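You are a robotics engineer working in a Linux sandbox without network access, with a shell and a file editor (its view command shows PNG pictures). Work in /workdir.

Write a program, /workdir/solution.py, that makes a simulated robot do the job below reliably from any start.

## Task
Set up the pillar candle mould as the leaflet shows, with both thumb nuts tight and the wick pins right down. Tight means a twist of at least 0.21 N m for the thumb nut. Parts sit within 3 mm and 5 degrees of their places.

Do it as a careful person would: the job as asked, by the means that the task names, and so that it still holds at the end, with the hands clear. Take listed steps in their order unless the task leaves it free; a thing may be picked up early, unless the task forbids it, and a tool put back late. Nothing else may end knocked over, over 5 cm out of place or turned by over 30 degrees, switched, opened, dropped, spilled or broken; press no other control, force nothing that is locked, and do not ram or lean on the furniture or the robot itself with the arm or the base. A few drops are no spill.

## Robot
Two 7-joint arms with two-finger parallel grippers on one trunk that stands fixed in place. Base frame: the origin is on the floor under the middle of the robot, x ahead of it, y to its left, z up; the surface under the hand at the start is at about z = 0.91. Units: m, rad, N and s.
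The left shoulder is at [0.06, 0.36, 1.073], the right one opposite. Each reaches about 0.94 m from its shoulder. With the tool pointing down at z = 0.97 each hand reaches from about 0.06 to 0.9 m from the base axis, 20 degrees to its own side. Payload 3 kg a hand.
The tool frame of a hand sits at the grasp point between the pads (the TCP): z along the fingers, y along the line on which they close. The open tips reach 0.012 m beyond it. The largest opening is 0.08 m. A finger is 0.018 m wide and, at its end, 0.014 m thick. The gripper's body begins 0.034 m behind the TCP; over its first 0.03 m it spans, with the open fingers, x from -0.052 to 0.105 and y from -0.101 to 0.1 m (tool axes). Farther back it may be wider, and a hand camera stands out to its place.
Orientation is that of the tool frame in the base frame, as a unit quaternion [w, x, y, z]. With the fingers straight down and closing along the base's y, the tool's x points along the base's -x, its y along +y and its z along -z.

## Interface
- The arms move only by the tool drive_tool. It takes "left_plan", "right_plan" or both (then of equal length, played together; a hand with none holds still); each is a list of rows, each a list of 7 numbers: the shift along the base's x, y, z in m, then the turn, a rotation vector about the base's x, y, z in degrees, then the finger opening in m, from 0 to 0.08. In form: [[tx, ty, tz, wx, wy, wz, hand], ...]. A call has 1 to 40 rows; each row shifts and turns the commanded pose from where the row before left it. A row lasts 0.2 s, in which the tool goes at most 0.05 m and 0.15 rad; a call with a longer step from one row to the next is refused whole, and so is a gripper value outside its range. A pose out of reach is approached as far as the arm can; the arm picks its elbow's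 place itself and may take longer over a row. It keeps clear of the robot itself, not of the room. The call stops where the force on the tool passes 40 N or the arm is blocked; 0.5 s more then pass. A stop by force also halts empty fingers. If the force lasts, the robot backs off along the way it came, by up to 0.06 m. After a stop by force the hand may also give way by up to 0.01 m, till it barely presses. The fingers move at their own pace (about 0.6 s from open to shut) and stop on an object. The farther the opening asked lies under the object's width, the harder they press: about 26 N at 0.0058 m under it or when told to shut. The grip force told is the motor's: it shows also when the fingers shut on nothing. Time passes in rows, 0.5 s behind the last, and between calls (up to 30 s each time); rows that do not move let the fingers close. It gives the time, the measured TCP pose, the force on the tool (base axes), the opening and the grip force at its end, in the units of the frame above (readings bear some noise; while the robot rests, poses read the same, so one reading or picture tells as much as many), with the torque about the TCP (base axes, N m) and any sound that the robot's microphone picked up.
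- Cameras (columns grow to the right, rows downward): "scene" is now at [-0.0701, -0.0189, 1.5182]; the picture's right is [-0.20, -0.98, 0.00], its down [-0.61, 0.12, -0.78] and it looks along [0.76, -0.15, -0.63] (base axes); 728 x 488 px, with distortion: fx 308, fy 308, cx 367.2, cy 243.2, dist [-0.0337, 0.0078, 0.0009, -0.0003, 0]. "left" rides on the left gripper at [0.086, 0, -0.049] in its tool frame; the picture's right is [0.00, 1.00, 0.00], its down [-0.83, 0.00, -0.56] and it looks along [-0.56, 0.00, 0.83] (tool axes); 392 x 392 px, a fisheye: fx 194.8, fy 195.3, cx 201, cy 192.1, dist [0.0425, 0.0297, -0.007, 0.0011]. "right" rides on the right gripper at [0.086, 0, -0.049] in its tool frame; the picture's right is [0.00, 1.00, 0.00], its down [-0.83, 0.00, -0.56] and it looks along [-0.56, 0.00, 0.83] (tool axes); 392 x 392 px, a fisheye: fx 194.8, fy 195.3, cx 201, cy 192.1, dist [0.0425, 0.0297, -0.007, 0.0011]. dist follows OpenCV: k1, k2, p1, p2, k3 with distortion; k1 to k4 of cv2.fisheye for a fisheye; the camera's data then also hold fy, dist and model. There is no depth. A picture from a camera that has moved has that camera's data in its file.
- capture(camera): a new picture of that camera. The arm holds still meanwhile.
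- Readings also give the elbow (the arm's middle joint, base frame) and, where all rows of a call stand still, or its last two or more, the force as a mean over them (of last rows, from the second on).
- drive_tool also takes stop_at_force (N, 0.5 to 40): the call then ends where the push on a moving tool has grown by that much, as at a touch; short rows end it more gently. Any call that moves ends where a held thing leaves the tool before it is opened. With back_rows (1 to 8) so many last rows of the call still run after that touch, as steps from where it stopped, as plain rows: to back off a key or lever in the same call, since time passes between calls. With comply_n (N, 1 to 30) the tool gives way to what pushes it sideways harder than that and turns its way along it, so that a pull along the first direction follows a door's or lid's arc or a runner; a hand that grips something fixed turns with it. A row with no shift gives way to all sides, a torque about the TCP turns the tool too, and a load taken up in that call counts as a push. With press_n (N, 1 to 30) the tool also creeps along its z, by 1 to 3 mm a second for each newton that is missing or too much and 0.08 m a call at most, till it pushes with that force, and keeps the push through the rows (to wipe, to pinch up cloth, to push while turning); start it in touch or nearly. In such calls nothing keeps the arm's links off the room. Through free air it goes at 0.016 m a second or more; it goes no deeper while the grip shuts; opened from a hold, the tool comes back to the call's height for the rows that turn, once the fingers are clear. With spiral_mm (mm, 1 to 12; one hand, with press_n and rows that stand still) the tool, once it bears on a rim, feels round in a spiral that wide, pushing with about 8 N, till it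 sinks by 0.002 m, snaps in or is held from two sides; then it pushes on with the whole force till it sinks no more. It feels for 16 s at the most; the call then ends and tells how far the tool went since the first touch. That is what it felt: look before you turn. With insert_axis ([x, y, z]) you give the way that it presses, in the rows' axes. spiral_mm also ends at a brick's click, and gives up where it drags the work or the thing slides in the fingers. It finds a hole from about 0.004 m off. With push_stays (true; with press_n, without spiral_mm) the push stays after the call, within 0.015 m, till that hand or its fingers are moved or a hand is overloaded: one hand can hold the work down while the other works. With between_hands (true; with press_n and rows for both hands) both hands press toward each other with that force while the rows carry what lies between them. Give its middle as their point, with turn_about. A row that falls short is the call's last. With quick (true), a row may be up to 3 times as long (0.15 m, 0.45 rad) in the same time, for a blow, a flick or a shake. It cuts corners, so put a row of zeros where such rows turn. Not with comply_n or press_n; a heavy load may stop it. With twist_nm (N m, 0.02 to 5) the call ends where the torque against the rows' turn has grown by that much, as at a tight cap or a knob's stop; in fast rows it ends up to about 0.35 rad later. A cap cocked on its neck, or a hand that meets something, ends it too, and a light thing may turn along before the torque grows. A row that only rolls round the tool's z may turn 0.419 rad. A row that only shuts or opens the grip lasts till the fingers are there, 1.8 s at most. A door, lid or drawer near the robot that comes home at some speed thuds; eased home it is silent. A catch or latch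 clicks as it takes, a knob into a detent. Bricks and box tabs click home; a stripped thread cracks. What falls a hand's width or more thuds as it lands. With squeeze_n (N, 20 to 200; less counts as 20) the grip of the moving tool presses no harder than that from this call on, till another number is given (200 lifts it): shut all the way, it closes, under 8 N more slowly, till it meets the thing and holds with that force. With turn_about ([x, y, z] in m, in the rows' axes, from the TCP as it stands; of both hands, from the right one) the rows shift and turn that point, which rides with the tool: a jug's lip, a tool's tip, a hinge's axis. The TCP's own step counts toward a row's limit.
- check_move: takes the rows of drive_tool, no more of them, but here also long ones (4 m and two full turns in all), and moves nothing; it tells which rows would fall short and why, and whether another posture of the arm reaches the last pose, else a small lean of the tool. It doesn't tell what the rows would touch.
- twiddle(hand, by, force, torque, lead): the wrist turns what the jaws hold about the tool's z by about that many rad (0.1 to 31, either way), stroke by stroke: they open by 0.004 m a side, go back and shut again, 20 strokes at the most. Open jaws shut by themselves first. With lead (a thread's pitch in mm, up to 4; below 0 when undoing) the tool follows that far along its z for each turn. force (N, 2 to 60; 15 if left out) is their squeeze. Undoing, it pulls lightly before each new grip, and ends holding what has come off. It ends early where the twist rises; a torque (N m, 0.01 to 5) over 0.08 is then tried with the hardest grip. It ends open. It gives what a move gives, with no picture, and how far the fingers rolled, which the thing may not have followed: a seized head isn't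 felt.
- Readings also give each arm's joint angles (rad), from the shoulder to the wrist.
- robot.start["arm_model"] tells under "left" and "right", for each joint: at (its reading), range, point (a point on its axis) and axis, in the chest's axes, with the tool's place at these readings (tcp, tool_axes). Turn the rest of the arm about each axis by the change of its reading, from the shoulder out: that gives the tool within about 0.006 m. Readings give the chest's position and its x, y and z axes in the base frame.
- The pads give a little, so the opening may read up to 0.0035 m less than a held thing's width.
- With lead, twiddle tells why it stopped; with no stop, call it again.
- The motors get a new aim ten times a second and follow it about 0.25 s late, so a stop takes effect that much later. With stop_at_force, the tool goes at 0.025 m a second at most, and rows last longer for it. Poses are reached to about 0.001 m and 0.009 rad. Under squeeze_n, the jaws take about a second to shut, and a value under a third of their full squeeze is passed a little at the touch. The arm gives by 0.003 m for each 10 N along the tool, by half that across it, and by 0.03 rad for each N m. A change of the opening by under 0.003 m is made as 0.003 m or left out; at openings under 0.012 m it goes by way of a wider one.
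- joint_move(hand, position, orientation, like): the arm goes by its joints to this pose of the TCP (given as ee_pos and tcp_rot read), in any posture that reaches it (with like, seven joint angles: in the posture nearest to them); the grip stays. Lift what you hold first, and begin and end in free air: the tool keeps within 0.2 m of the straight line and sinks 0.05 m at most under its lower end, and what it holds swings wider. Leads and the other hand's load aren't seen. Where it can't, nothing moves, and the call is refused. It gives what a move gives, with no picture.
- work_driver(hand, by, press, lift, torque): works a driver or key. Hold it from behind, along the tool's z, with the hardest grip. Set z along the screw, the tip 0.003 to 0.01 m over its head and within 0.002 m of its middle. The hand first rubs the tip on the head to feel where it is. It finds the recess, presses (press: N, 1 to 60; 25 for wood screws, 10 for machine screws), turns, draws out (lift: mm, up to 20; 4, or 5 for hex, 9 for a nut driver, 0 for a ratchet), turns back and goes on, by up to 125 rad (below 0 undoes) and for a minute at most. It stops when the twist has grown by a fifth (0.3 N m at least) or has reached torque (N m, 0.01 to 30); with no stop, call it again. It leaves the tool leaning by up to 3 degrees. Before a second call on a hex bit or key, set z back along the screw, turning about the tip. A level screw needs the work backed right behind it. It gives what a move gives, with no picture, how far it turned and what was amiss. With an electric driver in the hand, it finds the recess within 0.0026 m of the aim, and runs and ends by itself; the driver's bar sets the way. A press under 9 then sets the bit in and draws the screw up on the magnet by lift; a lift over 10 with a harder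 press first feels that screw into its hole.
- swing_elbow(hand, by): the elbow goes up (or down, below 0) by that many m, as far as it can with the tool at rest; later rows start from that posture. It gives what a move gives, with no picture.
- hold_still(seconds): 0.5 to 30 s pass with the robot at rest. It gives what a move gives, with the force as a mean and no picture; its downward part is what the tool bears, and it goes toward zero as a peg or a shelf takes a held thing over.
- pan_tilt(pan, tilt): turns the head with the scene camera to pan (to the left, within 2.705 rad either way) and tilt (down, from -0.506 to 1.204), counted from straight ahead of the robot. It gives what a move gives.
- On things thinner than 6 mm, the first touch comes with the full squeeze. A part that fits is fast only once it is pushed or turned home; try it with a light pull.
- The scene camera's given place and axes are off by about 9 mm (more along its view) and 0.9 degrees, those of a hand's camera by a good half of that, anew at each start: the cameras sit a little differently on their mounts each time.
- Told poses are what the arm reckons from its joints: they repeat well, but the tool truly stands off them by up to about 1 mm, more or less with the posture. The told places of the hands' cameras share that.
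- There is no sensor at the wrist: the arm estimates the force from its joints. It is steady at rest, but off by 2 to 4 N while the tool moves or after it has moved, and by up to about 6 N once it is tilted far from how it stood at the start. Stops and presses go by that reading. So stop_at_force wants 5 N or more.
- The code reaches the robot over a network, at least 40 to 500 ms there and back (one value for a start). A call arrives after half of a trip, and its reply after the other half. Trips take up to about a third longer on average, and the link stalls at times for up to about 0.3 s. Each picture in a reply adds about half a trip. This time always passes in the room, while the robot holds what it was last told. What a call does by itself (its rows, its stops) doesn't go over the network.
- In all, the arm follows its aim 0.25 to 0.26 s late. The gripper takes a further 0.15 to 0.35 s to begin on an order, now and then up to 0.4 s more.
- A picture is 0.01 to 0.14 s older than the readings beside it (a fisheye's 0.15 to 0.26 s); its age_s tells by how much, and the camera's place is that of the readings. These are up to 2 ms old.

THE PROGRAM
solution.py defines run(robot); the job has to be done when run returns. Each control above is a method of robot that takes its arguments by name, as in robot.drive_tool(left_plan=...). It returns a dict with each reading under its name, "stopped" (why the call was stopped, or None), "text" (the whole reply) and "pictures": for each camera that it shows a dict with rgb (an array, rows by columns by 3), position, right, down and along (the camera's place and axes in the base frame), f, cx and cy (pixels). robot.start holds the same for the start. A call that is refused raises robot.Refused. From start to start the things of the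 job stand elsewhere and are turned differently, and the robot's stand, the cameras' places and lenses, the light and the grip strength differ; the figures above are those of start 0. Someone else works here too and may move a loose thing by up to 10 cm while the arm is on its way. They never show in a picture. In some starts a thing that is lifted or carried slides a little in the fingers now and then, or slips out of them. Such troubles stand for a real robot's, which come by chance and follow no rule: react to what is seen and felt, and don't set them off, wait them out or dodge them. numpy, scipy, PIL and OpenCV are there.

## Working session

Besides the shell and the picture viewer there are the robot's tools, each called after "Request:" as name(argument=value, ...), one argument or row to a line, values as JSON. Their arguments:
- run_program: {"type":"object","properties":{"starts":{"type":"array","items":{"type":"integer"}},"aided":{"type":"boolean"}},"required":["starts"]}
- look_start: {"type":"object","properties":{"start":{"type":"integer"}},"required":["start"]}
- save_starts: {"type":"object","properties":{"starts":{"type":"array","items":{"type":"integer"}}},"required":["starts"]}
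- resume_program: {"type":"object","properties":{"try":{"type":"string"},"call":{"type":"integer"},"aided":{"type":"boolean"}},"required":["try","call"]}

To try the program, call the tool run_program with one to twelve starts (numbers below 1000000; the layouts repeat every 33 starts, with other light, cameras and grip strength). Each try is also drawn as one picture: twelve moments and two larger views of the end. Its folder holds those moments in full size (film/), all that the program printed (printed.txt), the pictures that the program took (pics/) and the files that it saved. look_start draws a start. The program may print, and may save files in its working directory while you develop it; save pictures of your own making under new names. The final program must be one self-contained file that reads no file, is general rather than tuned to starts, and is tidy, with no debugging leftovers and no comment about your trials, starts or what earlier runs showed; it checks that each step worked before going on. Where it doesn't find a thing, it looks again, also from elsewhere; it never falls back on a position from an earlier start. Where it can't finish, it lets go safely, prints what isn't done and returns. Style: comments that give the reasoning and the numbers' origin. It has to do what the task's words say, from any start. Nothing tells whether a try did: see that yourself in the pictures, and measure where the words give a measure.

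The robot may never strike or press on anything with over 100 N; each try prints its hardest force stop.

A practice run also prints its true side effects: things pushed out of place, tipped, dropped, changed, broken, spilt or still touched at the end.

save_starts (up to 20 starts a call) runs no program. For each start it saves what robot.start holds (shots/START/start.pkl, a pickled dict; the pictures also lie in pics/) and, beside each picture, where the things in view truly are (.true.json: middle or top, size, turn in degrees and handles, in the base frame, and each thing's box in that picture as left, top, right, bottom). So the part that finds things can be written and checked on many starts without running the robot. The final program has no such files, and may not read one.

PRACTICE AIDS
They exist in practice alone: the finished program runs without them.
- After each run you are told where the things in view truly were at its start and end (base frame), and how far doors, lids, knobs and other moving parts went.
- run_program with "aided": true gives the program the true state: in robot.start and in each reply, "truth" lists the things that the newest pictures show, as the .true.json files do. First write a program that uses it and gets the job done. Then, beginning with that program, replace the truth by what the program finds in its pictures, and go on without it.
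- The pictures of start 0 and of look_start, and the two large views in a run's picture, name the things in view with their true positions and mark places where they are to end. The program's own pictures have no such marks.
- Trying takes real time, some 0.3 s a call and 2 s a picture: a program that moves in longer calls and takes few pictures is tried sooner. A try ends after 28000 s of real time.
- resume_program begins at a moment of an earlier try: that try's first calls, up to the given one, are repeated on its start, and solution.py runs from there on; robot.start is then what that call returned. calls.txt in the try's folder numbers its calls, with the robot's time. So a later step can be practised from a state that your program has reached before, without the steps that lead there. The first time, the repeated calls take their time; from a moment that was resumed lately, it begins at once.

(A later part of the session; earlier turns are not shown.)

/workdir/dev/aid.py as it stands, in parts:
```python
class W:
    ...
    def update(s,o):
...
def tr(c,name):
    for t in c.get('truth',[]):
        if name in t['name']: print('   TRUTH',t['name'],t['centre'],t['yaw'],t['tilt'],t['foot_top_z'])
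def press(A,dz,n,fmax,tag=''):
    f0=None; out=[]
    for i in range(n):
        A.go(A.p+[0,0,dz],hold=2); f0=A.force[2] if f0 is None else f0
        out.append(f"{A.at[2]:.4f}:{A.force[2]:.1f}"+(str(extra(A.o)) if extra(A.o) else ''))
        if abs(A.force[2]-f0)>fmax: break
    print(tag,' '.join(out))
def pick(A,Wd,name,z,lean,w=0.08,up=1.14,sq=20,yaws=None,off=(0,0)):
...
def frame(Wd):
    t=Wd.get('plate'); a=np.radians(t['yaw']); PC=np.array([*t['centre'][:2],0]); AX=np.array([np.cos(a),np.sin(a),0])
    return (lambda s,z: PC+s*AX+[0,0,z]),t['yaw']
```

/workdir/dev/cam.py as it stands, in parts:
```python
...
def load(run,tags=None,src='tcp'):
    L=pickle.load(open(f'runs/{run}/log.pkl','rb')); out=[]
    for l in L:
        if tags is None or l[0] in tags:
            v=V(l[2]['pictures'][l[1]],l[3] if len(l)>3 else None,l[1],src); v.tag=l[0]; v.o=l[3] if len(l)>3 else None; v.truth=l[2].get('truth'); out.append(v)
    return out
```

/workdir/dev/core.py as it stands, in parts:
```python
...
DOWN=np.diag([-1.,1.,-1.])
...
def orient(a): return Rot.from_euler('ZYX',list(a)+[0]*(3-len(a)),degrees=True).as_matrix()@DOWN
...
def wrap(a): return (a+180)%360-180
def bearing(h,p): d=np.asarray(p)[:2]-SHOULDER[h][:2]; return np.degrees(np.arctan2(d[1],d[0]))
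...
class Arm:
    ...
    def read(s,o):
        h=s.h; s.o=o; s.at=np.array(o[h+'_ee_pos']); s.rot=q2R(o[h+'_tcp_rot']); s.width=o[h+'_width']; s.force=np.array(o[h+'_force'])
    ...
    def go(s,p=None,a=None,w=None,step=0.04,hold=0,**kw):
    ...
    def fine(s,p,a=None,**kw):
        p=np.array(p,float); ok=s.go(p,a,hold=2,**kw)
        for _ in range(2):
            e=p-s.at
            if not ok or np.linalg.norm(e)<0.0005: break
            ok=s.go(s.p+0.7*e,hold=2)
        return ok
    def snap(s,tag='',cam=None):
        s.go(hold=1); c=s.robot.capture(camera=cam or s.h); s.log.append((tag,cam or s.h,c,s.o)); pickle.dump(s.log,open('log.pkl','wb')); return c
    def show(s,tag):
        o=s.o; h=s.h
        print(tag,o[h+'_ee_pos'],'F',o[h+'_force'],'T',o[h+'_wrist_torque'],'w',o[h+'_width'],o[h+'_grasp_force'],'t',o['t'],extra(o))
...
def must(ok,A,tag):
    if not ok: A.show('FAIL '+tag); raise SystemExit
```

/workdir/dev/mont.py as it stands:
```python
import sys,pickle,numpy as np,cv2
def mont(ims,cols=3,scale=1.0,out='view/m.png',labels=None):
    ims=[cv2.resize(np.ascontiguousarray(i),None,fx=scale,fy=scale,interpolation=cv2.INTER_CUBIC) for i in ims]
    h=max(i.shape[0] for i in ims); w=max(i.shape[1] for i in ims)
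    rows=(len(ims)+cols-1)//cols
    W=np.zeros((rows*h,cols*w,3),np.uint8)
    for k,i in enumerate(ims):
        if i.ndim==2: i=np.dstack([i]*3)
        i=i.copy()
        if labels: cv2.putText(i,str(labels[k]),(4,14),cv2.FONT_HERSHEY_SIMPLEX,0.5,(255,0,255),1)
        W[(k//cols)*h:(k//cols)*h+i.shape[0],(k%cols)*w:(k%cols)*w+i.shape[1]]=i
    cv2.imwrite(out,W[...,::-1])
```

```bash
cd /workdir && cat runs/017_start11/printed.txt | head -8 | cut -c1-330
```

```text
tw {'by': 6.4, 'force': 15, 'lead': 1.25} [ 0.6847 -0.2985  1.0436] 6.405 4 None t 586.2 yaw 82 [('mould p', [0.685, -0.192, 0.978], -90.0, 0), ('clamp b', [0.686, -0.192, 1.022], 90.0, 0), ('thumb n', [0.685, -0.298, 1.037], 158.0, 0), ('thumb n', [0.636, -0.471, 0.917], -1.0, 0)]
grip thumb nut1 yaw 39 clear 0.011 [0.6362, -0.4707, 0.9235] F [2.4, 1.0, -1.6] T [-0.07, 0.22, 0.06] w 0.0291 18.0 t 601.7 []
   TRUTH thumb nut [0.685, -0.298, 1.037] 158.0 0 [1.029, 1.044]
   TRUTH thumb nut [0.636, -0.471, 1.104] -2.0 0 [1.096, 1.111]
contact [0.6853, -0.086, 1.0487] F [2.2, 0.2, 2.0] T [-0.04, 0.32, 0.12] w 0.0289 17.0 t 616.8 ["stopped in row 7 (right hand): the force on the tool changed by as much as was asked; the commanded pose now lies on the row's line, as far along as the tool got"]
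tw {'by': 31, 'force': 15, 'lead': 1.25} [ 0.6846 -0.0861  1.0464] 17.104 6 None t 682.4 yaw -81 [('mould p', [0.685, -0.192, 0.978], -90.0, 0), ('clamp b', [0.686, -0.192, 1.022], 90.0, 0), ('thumb n', [0.685, -0.298, 1.037], 158.0, 0), ('thumb n', [0.685, -0.086, 1.04], 55.0, 0)]
tw {'by': 31, 'force': 15, 'lead': 1.25} [ 0.6846 -0.0862  1.0434] 15.708 6 None t 747.6 yaw -81 [('mould p', [0.685, -0.192, 0.978], -90.0, 0), ('clamp b', [0.686, -0.192, 1.022], 90.0, 0), ('thumb n', [0.685, -0.298, 1.037], 158.0, 0), ('thumb n', [0.685, -0.086, 1.036], -126.0, 0)]
tw {'by': 31, 'force': 15, 'lead': 1.25} [ 0.6855 -0.0851  1.0445] 8.552 7 None t 815.6 yaw 92 [('mould p', [0.685, -0.192, 0.978], -90.0, 0), ('clamp b', [0.686, -0.191, 1.022], 90.0, 0), ('thumb n', [0.685, -0.298, 1.037], 158.0, 0), ('thumb n', [0.686, -0.086, 1.035], -151.0, 0)]
```

```bash
cd /workdir && cat > dev/ex10.py <<'E'
def rows_turn(deg,w,dz=0,step=23):
    n=int(np.ceil(abs(deg)/step)); return [[0,0,dz/n,0,0,deg/n,w]]*n
def stroke(A,deg,dz,sq=20):
    rows=rows_turn(-deg,0.0,dz,8 if dz else 23)
    rows=[[0,0,0,0,0,0,0.0]]+rows_turn(-deg,0.0)+[[0,0,0,0,0,0,0.0],[0,0,0,0,0,0,0.04]]+rows_turn(deg,0.04)+[[0,0,dz,0,0,0,0.04]]
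    o=A.robot.drive_tool(**{A.h+'_plan':rows},squeeze_n=sq); A.read(o); A.w=0.04; A.p=A.p+[0,0,dz]; A.show('stroke')
def st(A):
    c=A.snap('tw'); print('   ',[(t['name'][:7],t['centre'],t['yaw'],t['tilt']) for t in c['truth'] if t['name'] in('thumb nut','clamp bar','mould plate')])
def curve(A,n,step,tmax):
    A.go(w=0.0,hold=1,squeeze_n=40); out=[]; T=[]
    for k in range(n):
        A.go(a=A.a+[-step,0,0],hold=3); y=Rot.from_matrix(A.rot@DOWN).as_euler('ZYX',degrees=True)[0]; T.append(A.o['right_wrist_torque'][2])
        out.append('%.2f/%.1f'%(T[-1],wrap(y-A.a[0])))
        if k>2 and np.mean(T[-2:])>tmax: break
    print('curve',' '.join(out)); st(A); A.go(w=0.04,hold=2); A.show('open')
def hop(A,p,yaw):
    A.go(w=0.045,hold=1); A.go([*A.p[:2],1.08]); A.go([*p[:2],1.08],[yaw,0]); A.fine(p,step=0.02)
def run(robot):
    A=Arm(robot,'right'); Wd=W(robot); A.go(hold=1); Wd.update(A.snap('x','scene')); P,py=frame(Wd)
    A.go(a=[60,0],w=0.04); A.fine(P(0.106,1.0445),[195,0])
    stroke(A,290,-0.001); st(A)
    A.go(A.p+[0,0,0.07])
    name=[k for k,t in Wd.T.items() if 'nut' in k and t['centre'][2]<0.93][0]
    pick(A,Wd,name,0.924,0,w=0.05,up=1.11,sq=20)
    s=-0.106
    must(A.go(P(s,1.11),[210,0]),A,'over'); must(A.fine(P(s,1.068),step=0.01),A,'down')
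    A.go(P(s,1.04),step=0.004,stop_at_force=5); A.show('contact')
    for i in range(6):
        stroke(A,290,-0.001)
        if i in(0,5): st(A)
    curve(A,20,14,0.3)
    A.go(a=[210,0]); curve(A,20,14,0.3)
    hop(A,P(0.106,1.043),195)
    curve(A,20,14,0.4); A.go(a=[195,0]); curve(A,20,14,0.4)
    hop(A,P(-0.106,1.0425),195)
    curve(A,20,4,0.45)
    A.go(w=0.05,hold=2); A.go([*A.p[:2],1.12]); A.snap('end')
E
cat dev/core.py dev/aid.py dev/ex10.py > solution.py
```

```text
(no output)
```

Request:
resume_program(
  try="runs/015_start11",
  call=333,
  aided=true,
)

```text
start 11: the program ran to its end; ended at 886 s after 175 calls; force stops 0; side effects: none; picture: runs/018_start11/film.png
truly, at the start (base frame, m): mould plate middle [0.685, -0.192, 0.978], turned -90.0 degrees; red silicone cone middle [0.762, -0.017, 0.922], turned -120.0 degrees; narrow mould tube middle [0.781, -0.097, 0.95], turned 97.0 degrees; yellow silicone cone middle [0.576, -0.117, 0.922], turned -168.0 degrees; medium mould tube middle [0.579, 0.14, 0.95], turned 66.0 degrees; blue silicone cone middle [0.595, 0.03, 0.922], turned -62.0 degrees; wide mould tube middle [0.692, 0.064, 0.95], turned -168.0 degrees; clamp bar middle [0.521, -0.436, 0.916], turned 89.0 degrees; wick pin middle [0.747, -0.377, 0.977], turned -14.0 degrees; wick pin middle [0.735, -0.426, 0.977], turned -14.0 degrees; wick pin middle [0.725, -0.467, 0.977], turned -14.0 degrees; thumb nut middle [0.595, -0.225, 0.917], turned 98.0 degrees; thumb nut middle [0.636, -0.471, 0.917], turned -1.0 degrees; pin holder middle [0.735, -0.424, 0.932], turned -104.0 degrees
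truly, at the end (base frame, m): mould plate middle [0.686, -0.192, 0.978], turned -90.0 degrees; red silicone cone middle [0.686, -0.129, 0.934], turned 40.0 degrees; narrow mould tube middle [0.686, -0.128, 0.976], turned -97.0 degrees; yellow silicone cone middle [0.686, -0.192, 0.934], turned 141.0 degrees; medium mould tube middle [0.687, -0.192, 0.976], turned 37.0 degrees; blue silicone cone middle [0.686, -0.256, 0.934], turned -54.0 degrees; wide mould tube middle [0.686, -0.256, 0.976], turned 138.0 degrees; clamp bar middle [0.686, -0.192, 1.022], turned 89.0 degrees; wick pin middle [0.747, -0.377, 0.977], turned -14.0 degrees; wick pin middle [0.735, -0.426, 0.977], turned -14.0 degrees; thumb nut middle [0.685, -0.298, 1.035], turned 83.0 degrees; thumb nut middle [0.686, -0.086, 1.035], turned 60.0 degrees; leaflet middle [0.949, -0.207, 1.043], turned -84.0 degrees; pin holder middle [0.735, -0.424, 0.932], turned -104.0 degrees
p b', [0.686, -0.193, 1.022], 90.0, 0), ('thumb n', [0.685, -0.299, 1.037], -122.0, 0), ('thumb n', [0.685, -0.087, 1.037], -134.0, 0)]
curve -0.03/0.2 -0.03/0.3 -0.09/0.2 0.01/0.1 -0.14/0.2 -0.03/0.2 0.11/-0.0 0.17/0.1 0.04/0.1 -0.04/0.0 -0.02/0.0 -0.03/0.2 -0.04/0.1 -0.06/0.1 -0.03/0.2 -0.10/0.2 -0.04/0.2 -0.18/0.0 -0.05/0.1 0.15/0.2
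    [('mould p', [0.686, -0.193, 0.978], -90.0, 0), ('clamp b', [0.686, -0.193, 1.022], 90.0, 0), ('thumb n', [0.685, -0.299, 1.037], -122.0, 0), ('thumb n', [0.686, -0.087, 1.036], -54.0, 0)]
open [0.6857, -0.0867, 1.0438] F [2.1, 1.8, 0.5] T [-0.48, 0.3, 0.11] w 0.0395 0.1 t 688.5 []
curve -0.07/0.2 -0.08/-0.1 0.11/0.1 0.03/0.1 0.09/0.1 0.08/0.3 -0.05/0.2 0.02/0.1 0.15/-0.1 0.00/0.0 0.07/0.3 0.12/-0.1 -0.04/0.1 0.05/0.2 0.01/0.1 0.01/0.3 0.10/0.5 0.25/0.8 0.16/0.5 0.13/0.5
    [('mould p', [0.685, -0.193, 0.978], -90.0, 0), ('clamp b', [0.686, -0.192, 1.023], 90.0, 1), ('thumb n', [0.685, -0.299, 1.037], -123.0, 0), ('thumb n', [0.685, -0.087, 1.035], 59.0, 0)]
open [0.6856, -0.0871, 1.0442] F [1.4, 0.4, 0.1] T [-0.15, 0.23, -0.03] w 0.0398 0.0 t 736.0 []
curve 0.04/0.4 0.12/0.3 0.12/0.2 0.09/0.1 0.23/-0.0 0.10/0.3 0.06/0.1 0.03/0.4 0.01/0.3 0.24/0.4 0.19/0.3 0.34/0.2 0.12/0.3 -0.07/0.5 0.29/0.3 0.08/0.3 0.08/0.4 -0.04/0.1 0.01/0.1 -0.13/0.2
    [('mould p', [0.685, -0.193, 0.978], -90.0, 0), ('clamp b', [0.685, -0.192, 1.022], 89.0, 0), ('thumb n', [0.685, -0.298, 1.037], -40.0, 0), ('thumb n', [0.685, -0.086, 1.035], 59.0, 0)]
open [0.6854, -0.2983, 1.042] F [2.1, 0.5, 1.7] T [-0.04, 0.29, 0.08] w 0.0395 0.0 t 790.1 []
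curve -0.09/0.3 0.12/0.3 0.12/0.4 0.07/0.1 0.19/0.3 -0.10/0.4 0.24/0.4 0.18/0.5 0.16/0.8 0.03/0.5 0.22/0.6 0.11/0.8 0.26/0.8 0.06/0.5 0.14/0.7 0.35/0.8 0.25/0.8 0.34/0.5 -0.02/0.2 0.64/1.0
    [('mould p', [0.685, -0.192, 0.978], -90.0, 0), ('clamp b', [0.686, -0.193, 1.022], 89.0, 0), ('thumb n', [0.685, -0.298, 1.035], 83.0, 0), ('thumb n', [0.686, -0.086, 1.035], 60.0, 0)]
open [0.6856, -0.2977, 1.0423] F [1.1, 1.1, 0.7] T [-0.17, 0.05, 0.19] w 0.0395 0.1 t 837.4 []
curve 0.24/1.2 0.24/1.1 0.31/0.8 0.15/0.8 -0.18/0.6 0.09/0.3 0.00/0.3 0.22/1.1 0.27/1.3 0.24/0.9 0.25/0.8 0.25/0.5 -0.09/0.5 -0.02/0.1 0.11/0.7 0.65/1.4 0.43/1.0
    [('mould p', [0.686, -0.192, 0.978], -90.0, 0), ('clamp b', [0.686, -0.192, 1.022], 89.0, 0), ('thumb n', [0.685, -0.298, 1.035], 83.0, 0), ('thumb n', [0.686, -0.086, 1.035], 60.0, 0)]
open [0.685, -0.0855, 1.0425] F [1.5, 1.1, 0.9] T [-0.19, 0.11, -0.04] w 0.04 0.0 t 882.0 []
```

```bash
cd /workdir && cat runs/018_start11/printed.txt | head -18 | cut -c1-330
```

```text
stroke [0.6853, -0.2978, 1.0429] F [1.0, 0.4, 0.0] T [-0.12, 0.12, -0.08] w 0.0395 0.1 t 565.3 []
    [('mould p', [0.685, -0.192, 0.978], -90.0, 0), ('clamp b', [0.686, -0.192, 1.022], 90.0, 0), ('thumb n', [0.685, -0.298, 1.037], -122.0, 0), ('thumb n', [0.636, -0.471, 0.917], -1.0, 0)]
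grip thumb nut1 yaw 39 clear 0.011 [0.636, -0.471, 0.924] F [1.3, 0.0, -0.6] T [-0.01, 0.11, -0.02] w 0.0291 17.9 t 585.0 []
   TRUTH thumb nut [0.685, -0.298, 1.037] -122.0 0 [1.03, 1.045]
   TRUTH thumb nut [0.637, -0.472, 1.105] -2.0 0 [1.098, 1.113]
contact [0.6852, -0.0862, 1.0494] F [2.5, 2.3, -2.6] T [-0.03, 0.21, 0.33] w 0.0291 17.4 t 600.3 ["stopped in row 7 (right hand): the force on the tool changed by as much as was asked; the commanded pose now lies on the row's line, as far along as the tool got"]
stroke [0.6859, -0.0869, 1.0495] F [1.7, 0.9, -0.9] T [-0.09, 0.11, 0.09] w 0.0398 0.0 t 607.4 []
    [('mould p', [0.685, -0.192, 0.978], -90.0, 0), ('clamp b', [0.686, -0.192, 1.022], 90.0, 0), ('thumb n', [0.685, -0.298, 1.037], -122.0, 0), ('thumb n', [0.685, -0.086, 1.042], -124.0, 0)]
stroke [0.686, -0.0868, 1.0483] F [2.8, 2.0, -0.2] T [-0.35, 0.21, 0.02] w 0.0395 0.1 t 616.5 []
stroke [0.6858, -0.0875, 1.0471] F [1.8, 2.3, 0.4] T [-0.26, 0.06, -0.17] w 0.0406 0.1 t 624.4 []
stroke [0.6857, -0.087, 1.0467] F [1.7, -1.5, 0.4] T [0.02, 0.23, -0.04] w 0.0398 0.0 t 632.5 []
stroke [0.6855, -0.0869, 1.0446] F [1.3, 0.2, 0.6] T [0.08, 0.17, 0.15] w 0.0395 0.0 t 640.1 []
stroke [0.6856, -0.0873, 1.044] F [1.3, 1.4, 1.5] T [-0.05, 0.18, 0.08] w 0.0406 0.1 t 648.0 []
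    [('mould p', [0.685, -0.193, 0.978], -90.0, 0), ('clamp b', [0.686, -0.193, 1.022], 90.0, 0), ('thumb n', [0.685, -0.299, 1.037], -122.0, 0), ('thumb n', [0.685, -0.087, 1.037], -134.0, 0)]
curve -0.03/0.2 -0.03/0.3 -0.09/0.2 0.01/0.1 -0.14/0.2 -0.03/0.2 0.11/-0.0 0.17/0.1 0.04/0.1 -0.04/0.0 -0.02/0.0 -0.03/0.2 -0.04/0.1 -0.06/0.1 -0.03/0.2 -0.10/0.2 -0.04/0.2 -0.18/0.0 -0.05/0.1 0.15/0.2
    [('mould p', [0.686, -0.193, 0.978], -90.0, 0), ('clamp b', [0.686, -0.193, 1.022], 90.0, 0), ('thumb n', [0.685, -0.299, 1.037], -122.0, 0), ('thumb n', [0.686, -0.087, 1.036], -54.0, 0)]
open [0.6857, -0.0867, 1.0438] F [2.1, 1.8, 0.5] T [-0.48, 0.3, 0.11] w 0.0395 0.1 t 688.5 []
curve -0.07/0.2 -0.08/-0.1 0.11/0.1 0.03/0.1 0.09/0.1 0.08/0.3 -0.05/0.2 0.02/0.1 0.15/-0.1 0.00/0.0 0.07/0.3 0.12/-0.1 -0.04/0.1 0.05/0.2 0.01/0.1 0.01/0.3 0.10/0.5 0.25/0.8 0.16/0.5 0.13/0.5
```

```bash
cd /workdir && cat > dev/ex11.py <<'E'
def run(robot):
    A=Arm(robot,'right'); Wd=W(robot); A.go(hold=1); Wd.update(A.snap('x','scene')); P,py=frame(Wd)
    A.go(A.p+[0,0,0.07])
    for k,(s,yaw) in enumerate(((0,0),(0.064,0))):
        names=sorted([n for n,t in Wd.T.items() if 'wick' in n and t['centre'][1]<-0.33],key=lambda n:-Wd.T[n]['centre'][1]); name=names[0]
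        t=Wd.T[name]; xy=t['centre'][:2]
        must(A.go([*xy,1.09],[-14,0],0.035),A,'above'); Wd.update(A.snap('pin')); xy=Wd.T[name]['centre'][:2]
        must(A.fine([*xy,1.029],step=0.02),A,'down'); A.snap('pin')
        A.go(w=0.0,hold=2,squeeze_n=20); A.show('grip'); tr(A.snap('pin'),'wick')
        must(A.go([*xy,1.09],step=0.02),A,'up'); A.show('up'); A.snap('pin')
        must(A.go([*xy,1.165],step=0.03),A,'up')
        must(A.fine(P(s,1.165),[yaw,0]),A,'over'); c=A.snap('pin'); t=max([t for t in c['truth'] if 'wick' in t['name']],key=lambda t:t['centre'][2]); print(t,A.at)
        off=(np.array(t['centre'])-A.at)*0.113/0.052; off[2]=0; print('tip off',off)
        must(A.fine(P(s,1.147)-off,step=0.01),A,'down'); A.snap('pin')
        ok=A.go(P(s,1.125)-off,step=0.005,stop_at_force=5); A.show('in'); tr(A.snap('pin'),'wick')
        if not ok: return
        ok=A.go(P(s,1.055),step=0.005,stop_at_force=5); A.show('in2'); tr(A.snap('pin'),'wick')
        press(A,-0.002,14,12,'pin'); tr(A.snap('pin'),'wick')
        A.go(w=0.035,hold=2); A.go(P(s,1.1)); c=A.snap('pin'); tr(c,'wick'); Wd.update(c); Wd.T[name]['centre']=list(P(s,1))
E
cat dev/core.py dev/aid.py dev/ex11.py > solution.py
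```

```text
(no output)
```

Request:
resume_program(
  try="runs/015_start11",
  call=333,
  aided=true,
)

```text
start 11: the program ran to its end; ended at 657 s after 98 calls; force stops 0; side effects: none; picture: runs/019_start11/film.png
truly, at the start (base frame, m): mould plate middle [0.685, -0.192, 0.978], turned -90.0 degrees; red silicone cone middle [0.762, -0.017, 0.922], turned -120.0 degrees; narrow mould tube middle [0.781, -0.097, 0.95], turned 97.0 degrees; yellow silicone cone middle [0.576, -0.117, 0.922], turned -168.0 degrees; medium mould tube middle [0.579, 0.14, 0.95], turned 66.0 degrees; blue silicone cone middle [0.595, 0.03, 0.922], turned -62.0 degrees; wide mould tube middle [0.692, 0.064, 0.95], turned -168.0 degrees; clamp bar middle [0.521, -0.436, 0.916], turned 89.0 degrees; wick pin middle [0.747, -0.377, 0.977], turned -14.0 degrees; wick pin middle [0.735, -0.426, 0.977], turned -14.0 degrees; wick pin middle [0.725, -0.467, 0.977], turned -14.0 degrees; thumb nut middle [0.595, -0.225, 0.917], turned 98.0 degrees; thumb nut middle [0.636, -0.471, 0.917], turned -1.0 degrees; pin holder middle [0.735, -0.424, 0.932], turned -104.0 degrees
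truly, at the end (base frame, m): mould plate middle [0.685, -0.196, 0.978], turned -90.0 degrees; red silicone cone middle [0.686, -0.132, 0.934], turned 40.0 degrees; narrow mould tube middle [0.685, -0.131, 0.976], turned -96.0 degrees; yellow silicone cone middle [0.685, -0.196, 0.934], turned 141.0 degrees; medium mould tube middle [0.686, -0.196, 0.976], turned 37.0 degrees; blue silicone cone middle [0.685, -0.259, 0.934], turned -55.0 degrees; wide mould tube middle [0.685, -0.259, 0.976], turned 138.0 degrees; clamp bar middle [0.685, -0.195, 1.022], turned 90.0 degrees; wick pin middle [0.685, -0.196, 0.987], turned 1.0 degrees; wick pin middle [0.685, -0.26, 0.987], turned 0.0 degrees; wick pin middle [0.726, -0.47, 0.977], turned -14.0 degrees; thumb nut middle [0.685, -0.302, 1.038], turned 166.0 degrees; thumb nut middle [0.636, -0.471, 0.917], turned -1.0 degrees; pin holder middle [0.735, -0.424, 0.932], turned -104.0 degrees; leaflet middle [0.949, -0.207, 1.043], turned -84.0 degrees
 [0.725, -0.467, 0.977] -14.0 2 [0.916, 1.037]
in2 [0.6861, -0.193, 1.055] F [1.3, 0.8, 1.1] T [-0.12, 0.04, 0.03] w 0.0135 17.7 t 579.6 []
   TRUTH wick pin [0.686, -0.193, 1.003] 0.0 0 [0.942, 1.063]
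   TRUTH wick pin [0.735, -0.426, 0.977] -14.0 2 [0.916, 1.037]
   TRUTH wick pin [0.725, -0.467, 0.977] -14.0 2 [0.916, 1.037]
pin 1.0532:2.3 1.0512:2.1 1.0493:2.5 1.0473:1.7 1.0453:0.8 1.0431:0.7 1.0410:0.5 1.0404:3.5 1.0404:6.4 1.0404:9.8 1.0404:13.2 1.0404:16.6
   TRUTH wick pin [0.686, -0.193, 0.988] 0.0 0 [0.927, 1.048]
   TRUTH wick pin [0.735, -0.426, 0.977] -14.0 2 [0.916, 1.037]
   TRUTH wick pin [0.725, -0.467, 0.977] -14.0 2 [0.916, 1.037]
   TRUTH wick pin [0.686, -0.193, 0.987] 0.0 0 [0.927, 1.048]
   TRUTH wick pin [0.735, -0.426, 0.977] -14.0 2 [0.916, 1.037]
   TRUTH wick pin [0.725, -0.467, 0.977] -14.0 2 [0.916, 1.037]
grip [0.7352, -0.4254, 1.0298] F [1.2, 1.2, 0.0] T [-0.15, 0.13, 0.01] w 0.0135 17.1 t 613.3 []
   TRUTH wick pin [0.686, -0.193, 0.987] 0.0 0 [0.927, 1.048]
   TRUTH wick pin [0.735, -0.425, 0.977] -14.0 1 [0.916, 1.037]
   TRUTH wick pin [0.726, -0.47, 0.977] -14.0 3 [0.916, 1.038]
up [0.7354, -0.4276, 1.09] F [2.6, 0.0, 0.6] T [0.03, 0.36, -0.06] w 0.0135 17.7 t 616.2 []
{'name': 'wick pin', 'centre': [0.685, -0.256, 1.112], 'size': [0.014, 0.014, 0.121], 'yaw': 0.0, 'tilt': 0, 'foot_top_z': [1.051, 1.172]} [ 0.6856 -0.256   1.1648]
tip off [-0.00130385  0.          0.        ]
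in [0.6869, -0.2571, 1.1253] F [0.8, 0.7, 1.4] T [-0.22, -0.02, 0.16] w 0.0135 17.5 t 630.4 []
   TRUTH wick pin [0.686, -0.193, 0.987] 0.0 0 [0.927, 1.048]
   TRUTH wick pin [0.686, -0.257, 1.072] 0.0 0 [1.012, 1.133]
   TRUTH wick pin [0.726, -0.47, 0.977] -14.0 3 [0.916, 1.038]
in2 [0.6856, -0.2573, 1.0544] F [1.9, 0.3, 0.8] T [0.04, 0.25, 0.08] w 0.0135 18.0 t 635.3 []
   TRUTH wick pin [0.685, -0.193, 0.987] 0.0 0 [0.927, 1.048]
   TRUTH wick pin [0.685, -0.257, 1.002] 0.0 0 [0.941, 1.062]
   TRUTH wick pin [0.726, -0.47, 0.977] -14.0 3 [0.916, 1.038]
pin 1.0524:-0.1 1.0505:0.8 1.0485:1.2 1.0463:0.7 1.0444:1.3 1.0430:0.6 1.0405:0.6 1.0404:4.2 1.0404:7.6 1.0404:11.1 1.0403:14.5
   TRUTH wick pin [0.686, -0.193, 0.987] 0.0 0 [0.927, 1.048]
   TRUTH wick pin [0.685, -0.257, 0.987] 0.0 0 [0.927, 1.048]
   TRUTH wick pin [0.726, -0.47, 0.977] -14.0 3 [0.916, 1.038]
   TRUTH wick pin [0.685, -0.196, 0.987] 1.0 0 [0.927, 1.048]
   TRUTH wick pin [0.685, -0.26, 0.987] 0.0 0 [0.927, 1.048]
   TRUTH wick pin [0.726, -0.47, 0.977] -14.0 3 [0.916, 1.038]
```

```bash
cd /workdir && cat runs/019_start11/printed.txt | grep -v "0.977\]" | cut -c1-330;  python3 - <<'E'
import sys; sys.path.insert(0,'dev')
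from cam import *
from mont import mont
Vs=load('019_start11')[1:]
mont([v.rgb for v in Vs[:10]],5,0.95,'view/a.png',labels=[f"{i+1} {v.tag} {v.o['right_ee_pos'][2]}" for i,v in enumerate(Vs)])
E
```

```text
grip [0.7472, -0.3771, 1.0291] F [1.8, 0.4, -0.2] T [0.05, 0.07, 0.02] w 0.0135 18.5 t 559.0 []
up [0.7474, -0.3779, 1.0912] F [2.3, 0.7, -0.7] T [-0.21, 0.22, -0.11] w 0.0135 18.1 t 561.7 []
{'name': 'wick pin', 'centre': [0.685, -0.193, 1.112], 'size': [0.014, 0.014, 0.121], 'yaw': 0.0, 'tilt': 0, 'foot_top_z': [1.051, 1.173]} [ 0.6851 -0.1924  1.1648]
tip off [-0.00021731 -0.00130385  0.        ]
in [0.6861, -0.1915, 1.1258] F [3.3, 0.7, 1.1] T [-0.13, 0.17, 0.08] w 0.0135 18.2 t 574.6 []
   TRUTH wick pin [0.686, -0.192, 1.074] 0.0 0 [1.013, 1.134]
in2 [0.6861, -0.193, 1.055] F [1.3, 0.8, 1.1] T [-0.12, 0.04, 0.03] w 0.0135 17.7 t 579.6 []
   TRUTH wick pin [0.686, -0.193, 1.003] 0.0 0 [0.942, 1.063]
pin 1.0532:2.3 1.0512:2.1 1.0493:2.5 1.0473:1.7 1.0453:0.8 1.0431:0.7 1.0410:0.5 1.0404:3.5 1.0404:6.4 1.0404:9.8 1.0404:13.2 1.0404:16.6
   TRUTH wick pin [0.686, -0.193, 0.988] 0.0 0 [0.927, 1.048]
   TRUTH wick pin [0.686, -0.193, 0.987] 0.0 0 [0.927, 1.048]
grip [0.7352, -0.4254, 1.0298] F [1.2, 1.2, 0.0] T [-0.15, 0.13, 0.01] w 0.0135 17.1 t 613.3 []
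   TRUTH wick pin [0.686, -0.193, 0.987] 0.0 0 [0.927, 1.048]
up [0.7354, -0.4276, 1.09] F [2.6, 0.0, 0.6] T [0.03, 0.36, -0.06] w 0.0135 17.7 t 616.2 []
{'name': 'wick pin', 'centre': [0.685, -0.256, 1.112], 'size': [0.014, 0.014, 0.121], 'yaw': 0.0, 'tilt': 0, 'foot_top_z': [1.051, 1.172]} [ 0.6856 -0.256   1.1648]
tip off [-0.00130385  0.          0.        ]
in [0.6869, -0.2571, 1.1253] F [0.8, 0.7, 1.4] T [-0.22, -0.02, 0.16] w 0.0135 17.5 t 630.4 []
   TRUTH wick pin [0.686, -0.193, 0.987] 0.0 0 [0.927, 1.048]
   TRUTH wick pin [0.686, -0.257, 1.072] 0.0 0 [1.012, 1.133]
in2 [0.6856, -0.2573, 1.0544] F [1.9, 0.3, 0.8] T [0.04, 0.25, 0.08] w 0.0135 18.0 t 635.3 []
   TRUTH wick pin [0.685, -0.193, 0.987] 0.0 0 [0.927, 1.048]
   TRUTH wick pin [0.685, -0.257, 1.002] 0.0 0 [0.941, 1.062]
pin 1.0524:-0.1 1.0505:0.8 1.0485:1.2 1.0463:0.7 1.0444:1.3 1.0430:0.6 1.0405:0.6 1.0404:4.2 1.0404:7.6 1.0404:11.1 1.0403:14.5
   TRUTH wick pin [0.686, -0.193, 0.987] 0.0 0 [0.927, 1.048]
   TRUTH wick pin [0.685, -0.257, 0.987] 0.0 0 [0.927, 1.048]
   TRUTH wick pin [0.685, -0.196, 0.987] 1.0 0 [0.927, 1.048]
   TRUTH wick pin [0.685, -0.26, 0.987] 0.0 0 [0.927, 1.048]
```

View /workdir/view/a.png

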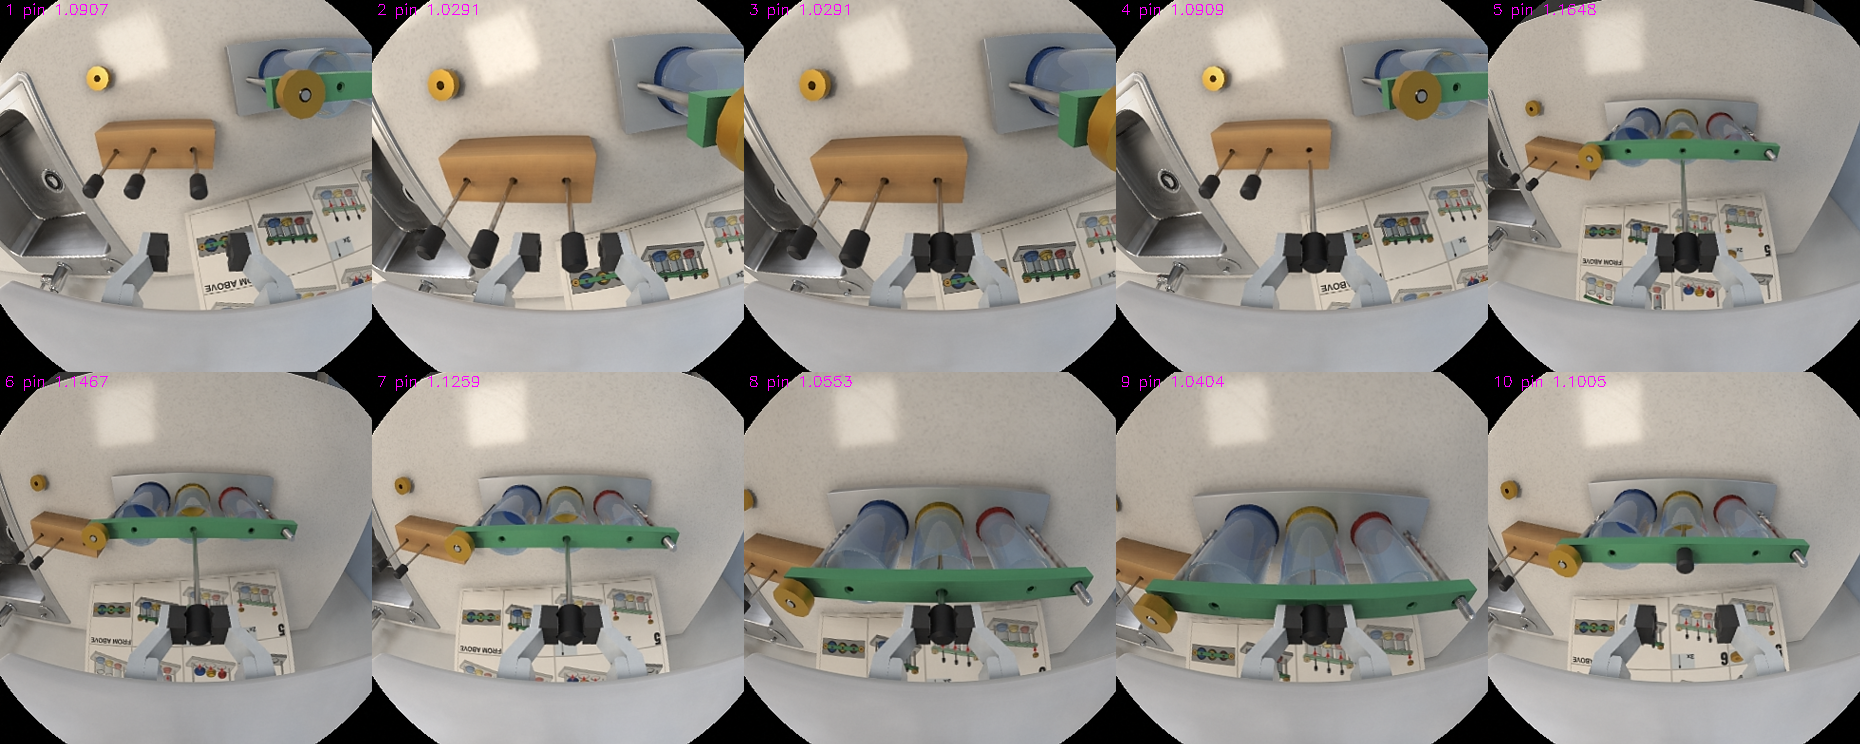

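```bash
cd /workdir && df -h . | tail -1 && python3 - <<'E'
import pickle,numpy as np,json
L=[];R=[];Z=[]
for s in range(33):
    st=pickle.load(open(f'shots/{s}/start.pkl','rb')); L.append(st['left_ee_pos']); R.append(st['right_ee_pos'])
    Z+= [t['foot_top_z'][0] for t in json.load(open(f'shots/{s}/pics/000_scene.true.json'))['things'] if 'wick' not in t['name'] and 'foot_top_z' in t]
print(np.min(L,0),np.max(L,0),np.min(R,0),np.max(R,0),set(Z))
print({k:(v if k!='rgb' else v.shape) for k,v in st['pictures']['right'].items()})
E
cat > dev/sv1.py <<'E'
LOG=[]
def shot(A,tag):
    c=A.robot.capture(camera=A.h); LOG.append((tag,A.h,c,A.o))
def run(robot):
    A=Arm(robot,'right'); L=Arm(robot,'left'); Wd=W(robot)
    for h in('left','right'): LOG.append(('start',h,robot.start,{k:v for k,v in robot.start.items() if k!='pictures'}))
    for p,a in (((0.58,0.10,1.18),(-110,10)),((0.70,0.10,1.17),(-195,30))):
        if not L.go(p,a,hold=2): L.show('L')
        shot(L,'survey')
    if not L.go([0.36,0.42,1.24],[-90,0]): L.show('park')
    for p,a in (((0.60,-0.42,1.18),(0,0)),((0.63,-0.2,1.18),(5,0)),((0.58,0.0,1.18),(20,0)),((0.62,0.0,1.17),(120,15)),((0.68,0.0,1.17),(205,30)),((0.74,-0.2,1.17),(190,30)),((0.72,-0.42,1.17),(175,30))):
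        if not A.go(p,a,hold=2): A.show('R')
        shot(A,'survey')
    P,py=frame(Wd); c=P(0,1.085); b=bearing('right',c)
    for dy,lean in ((180,25),(100,10),(20,-10),(-60,15)):
        R=orient([b+dy,lean]); x=R[:,0]*[1,1,0]
        if not A.go(c-0.02*x,[b+dy,lean],hold=2): A.show('P')
        shot(A,'plate')
    pickle.dump(LOG,open('log.pkl','wb'))
E
cat dev/core.py dev/aid.py dev/sv1.py > solution.py
```

```text
/dev/vda        252G  1.8G   80G   3% /
[ 0.469  -0.0227  1.1895] [0.6372 0.1258 1.2801] [ 0.3634 -0.502   1.1721] [ 0.5817 -0.2817  1.2788] {0.91}
{'position': array([ 0.3843, -0.4202,  1.2341]), 'right': array([-0.0017,  1.    , -0.0022]), 'down': array([0.8263, 0.0026, 0.5633]), 'along': array([ 0.5633, -0.0009, -0.8263]), 'f': 194.8, 'cx': 201.0, 'cy': 192.1, 'fy': 195.3, 'dist': array([ 0.0425,  0.0297, -0.007 ,  0.0011]), 'model': 'fisheye', 'age_s': 0.182, 'rgb': (392, 392, 3)}
```

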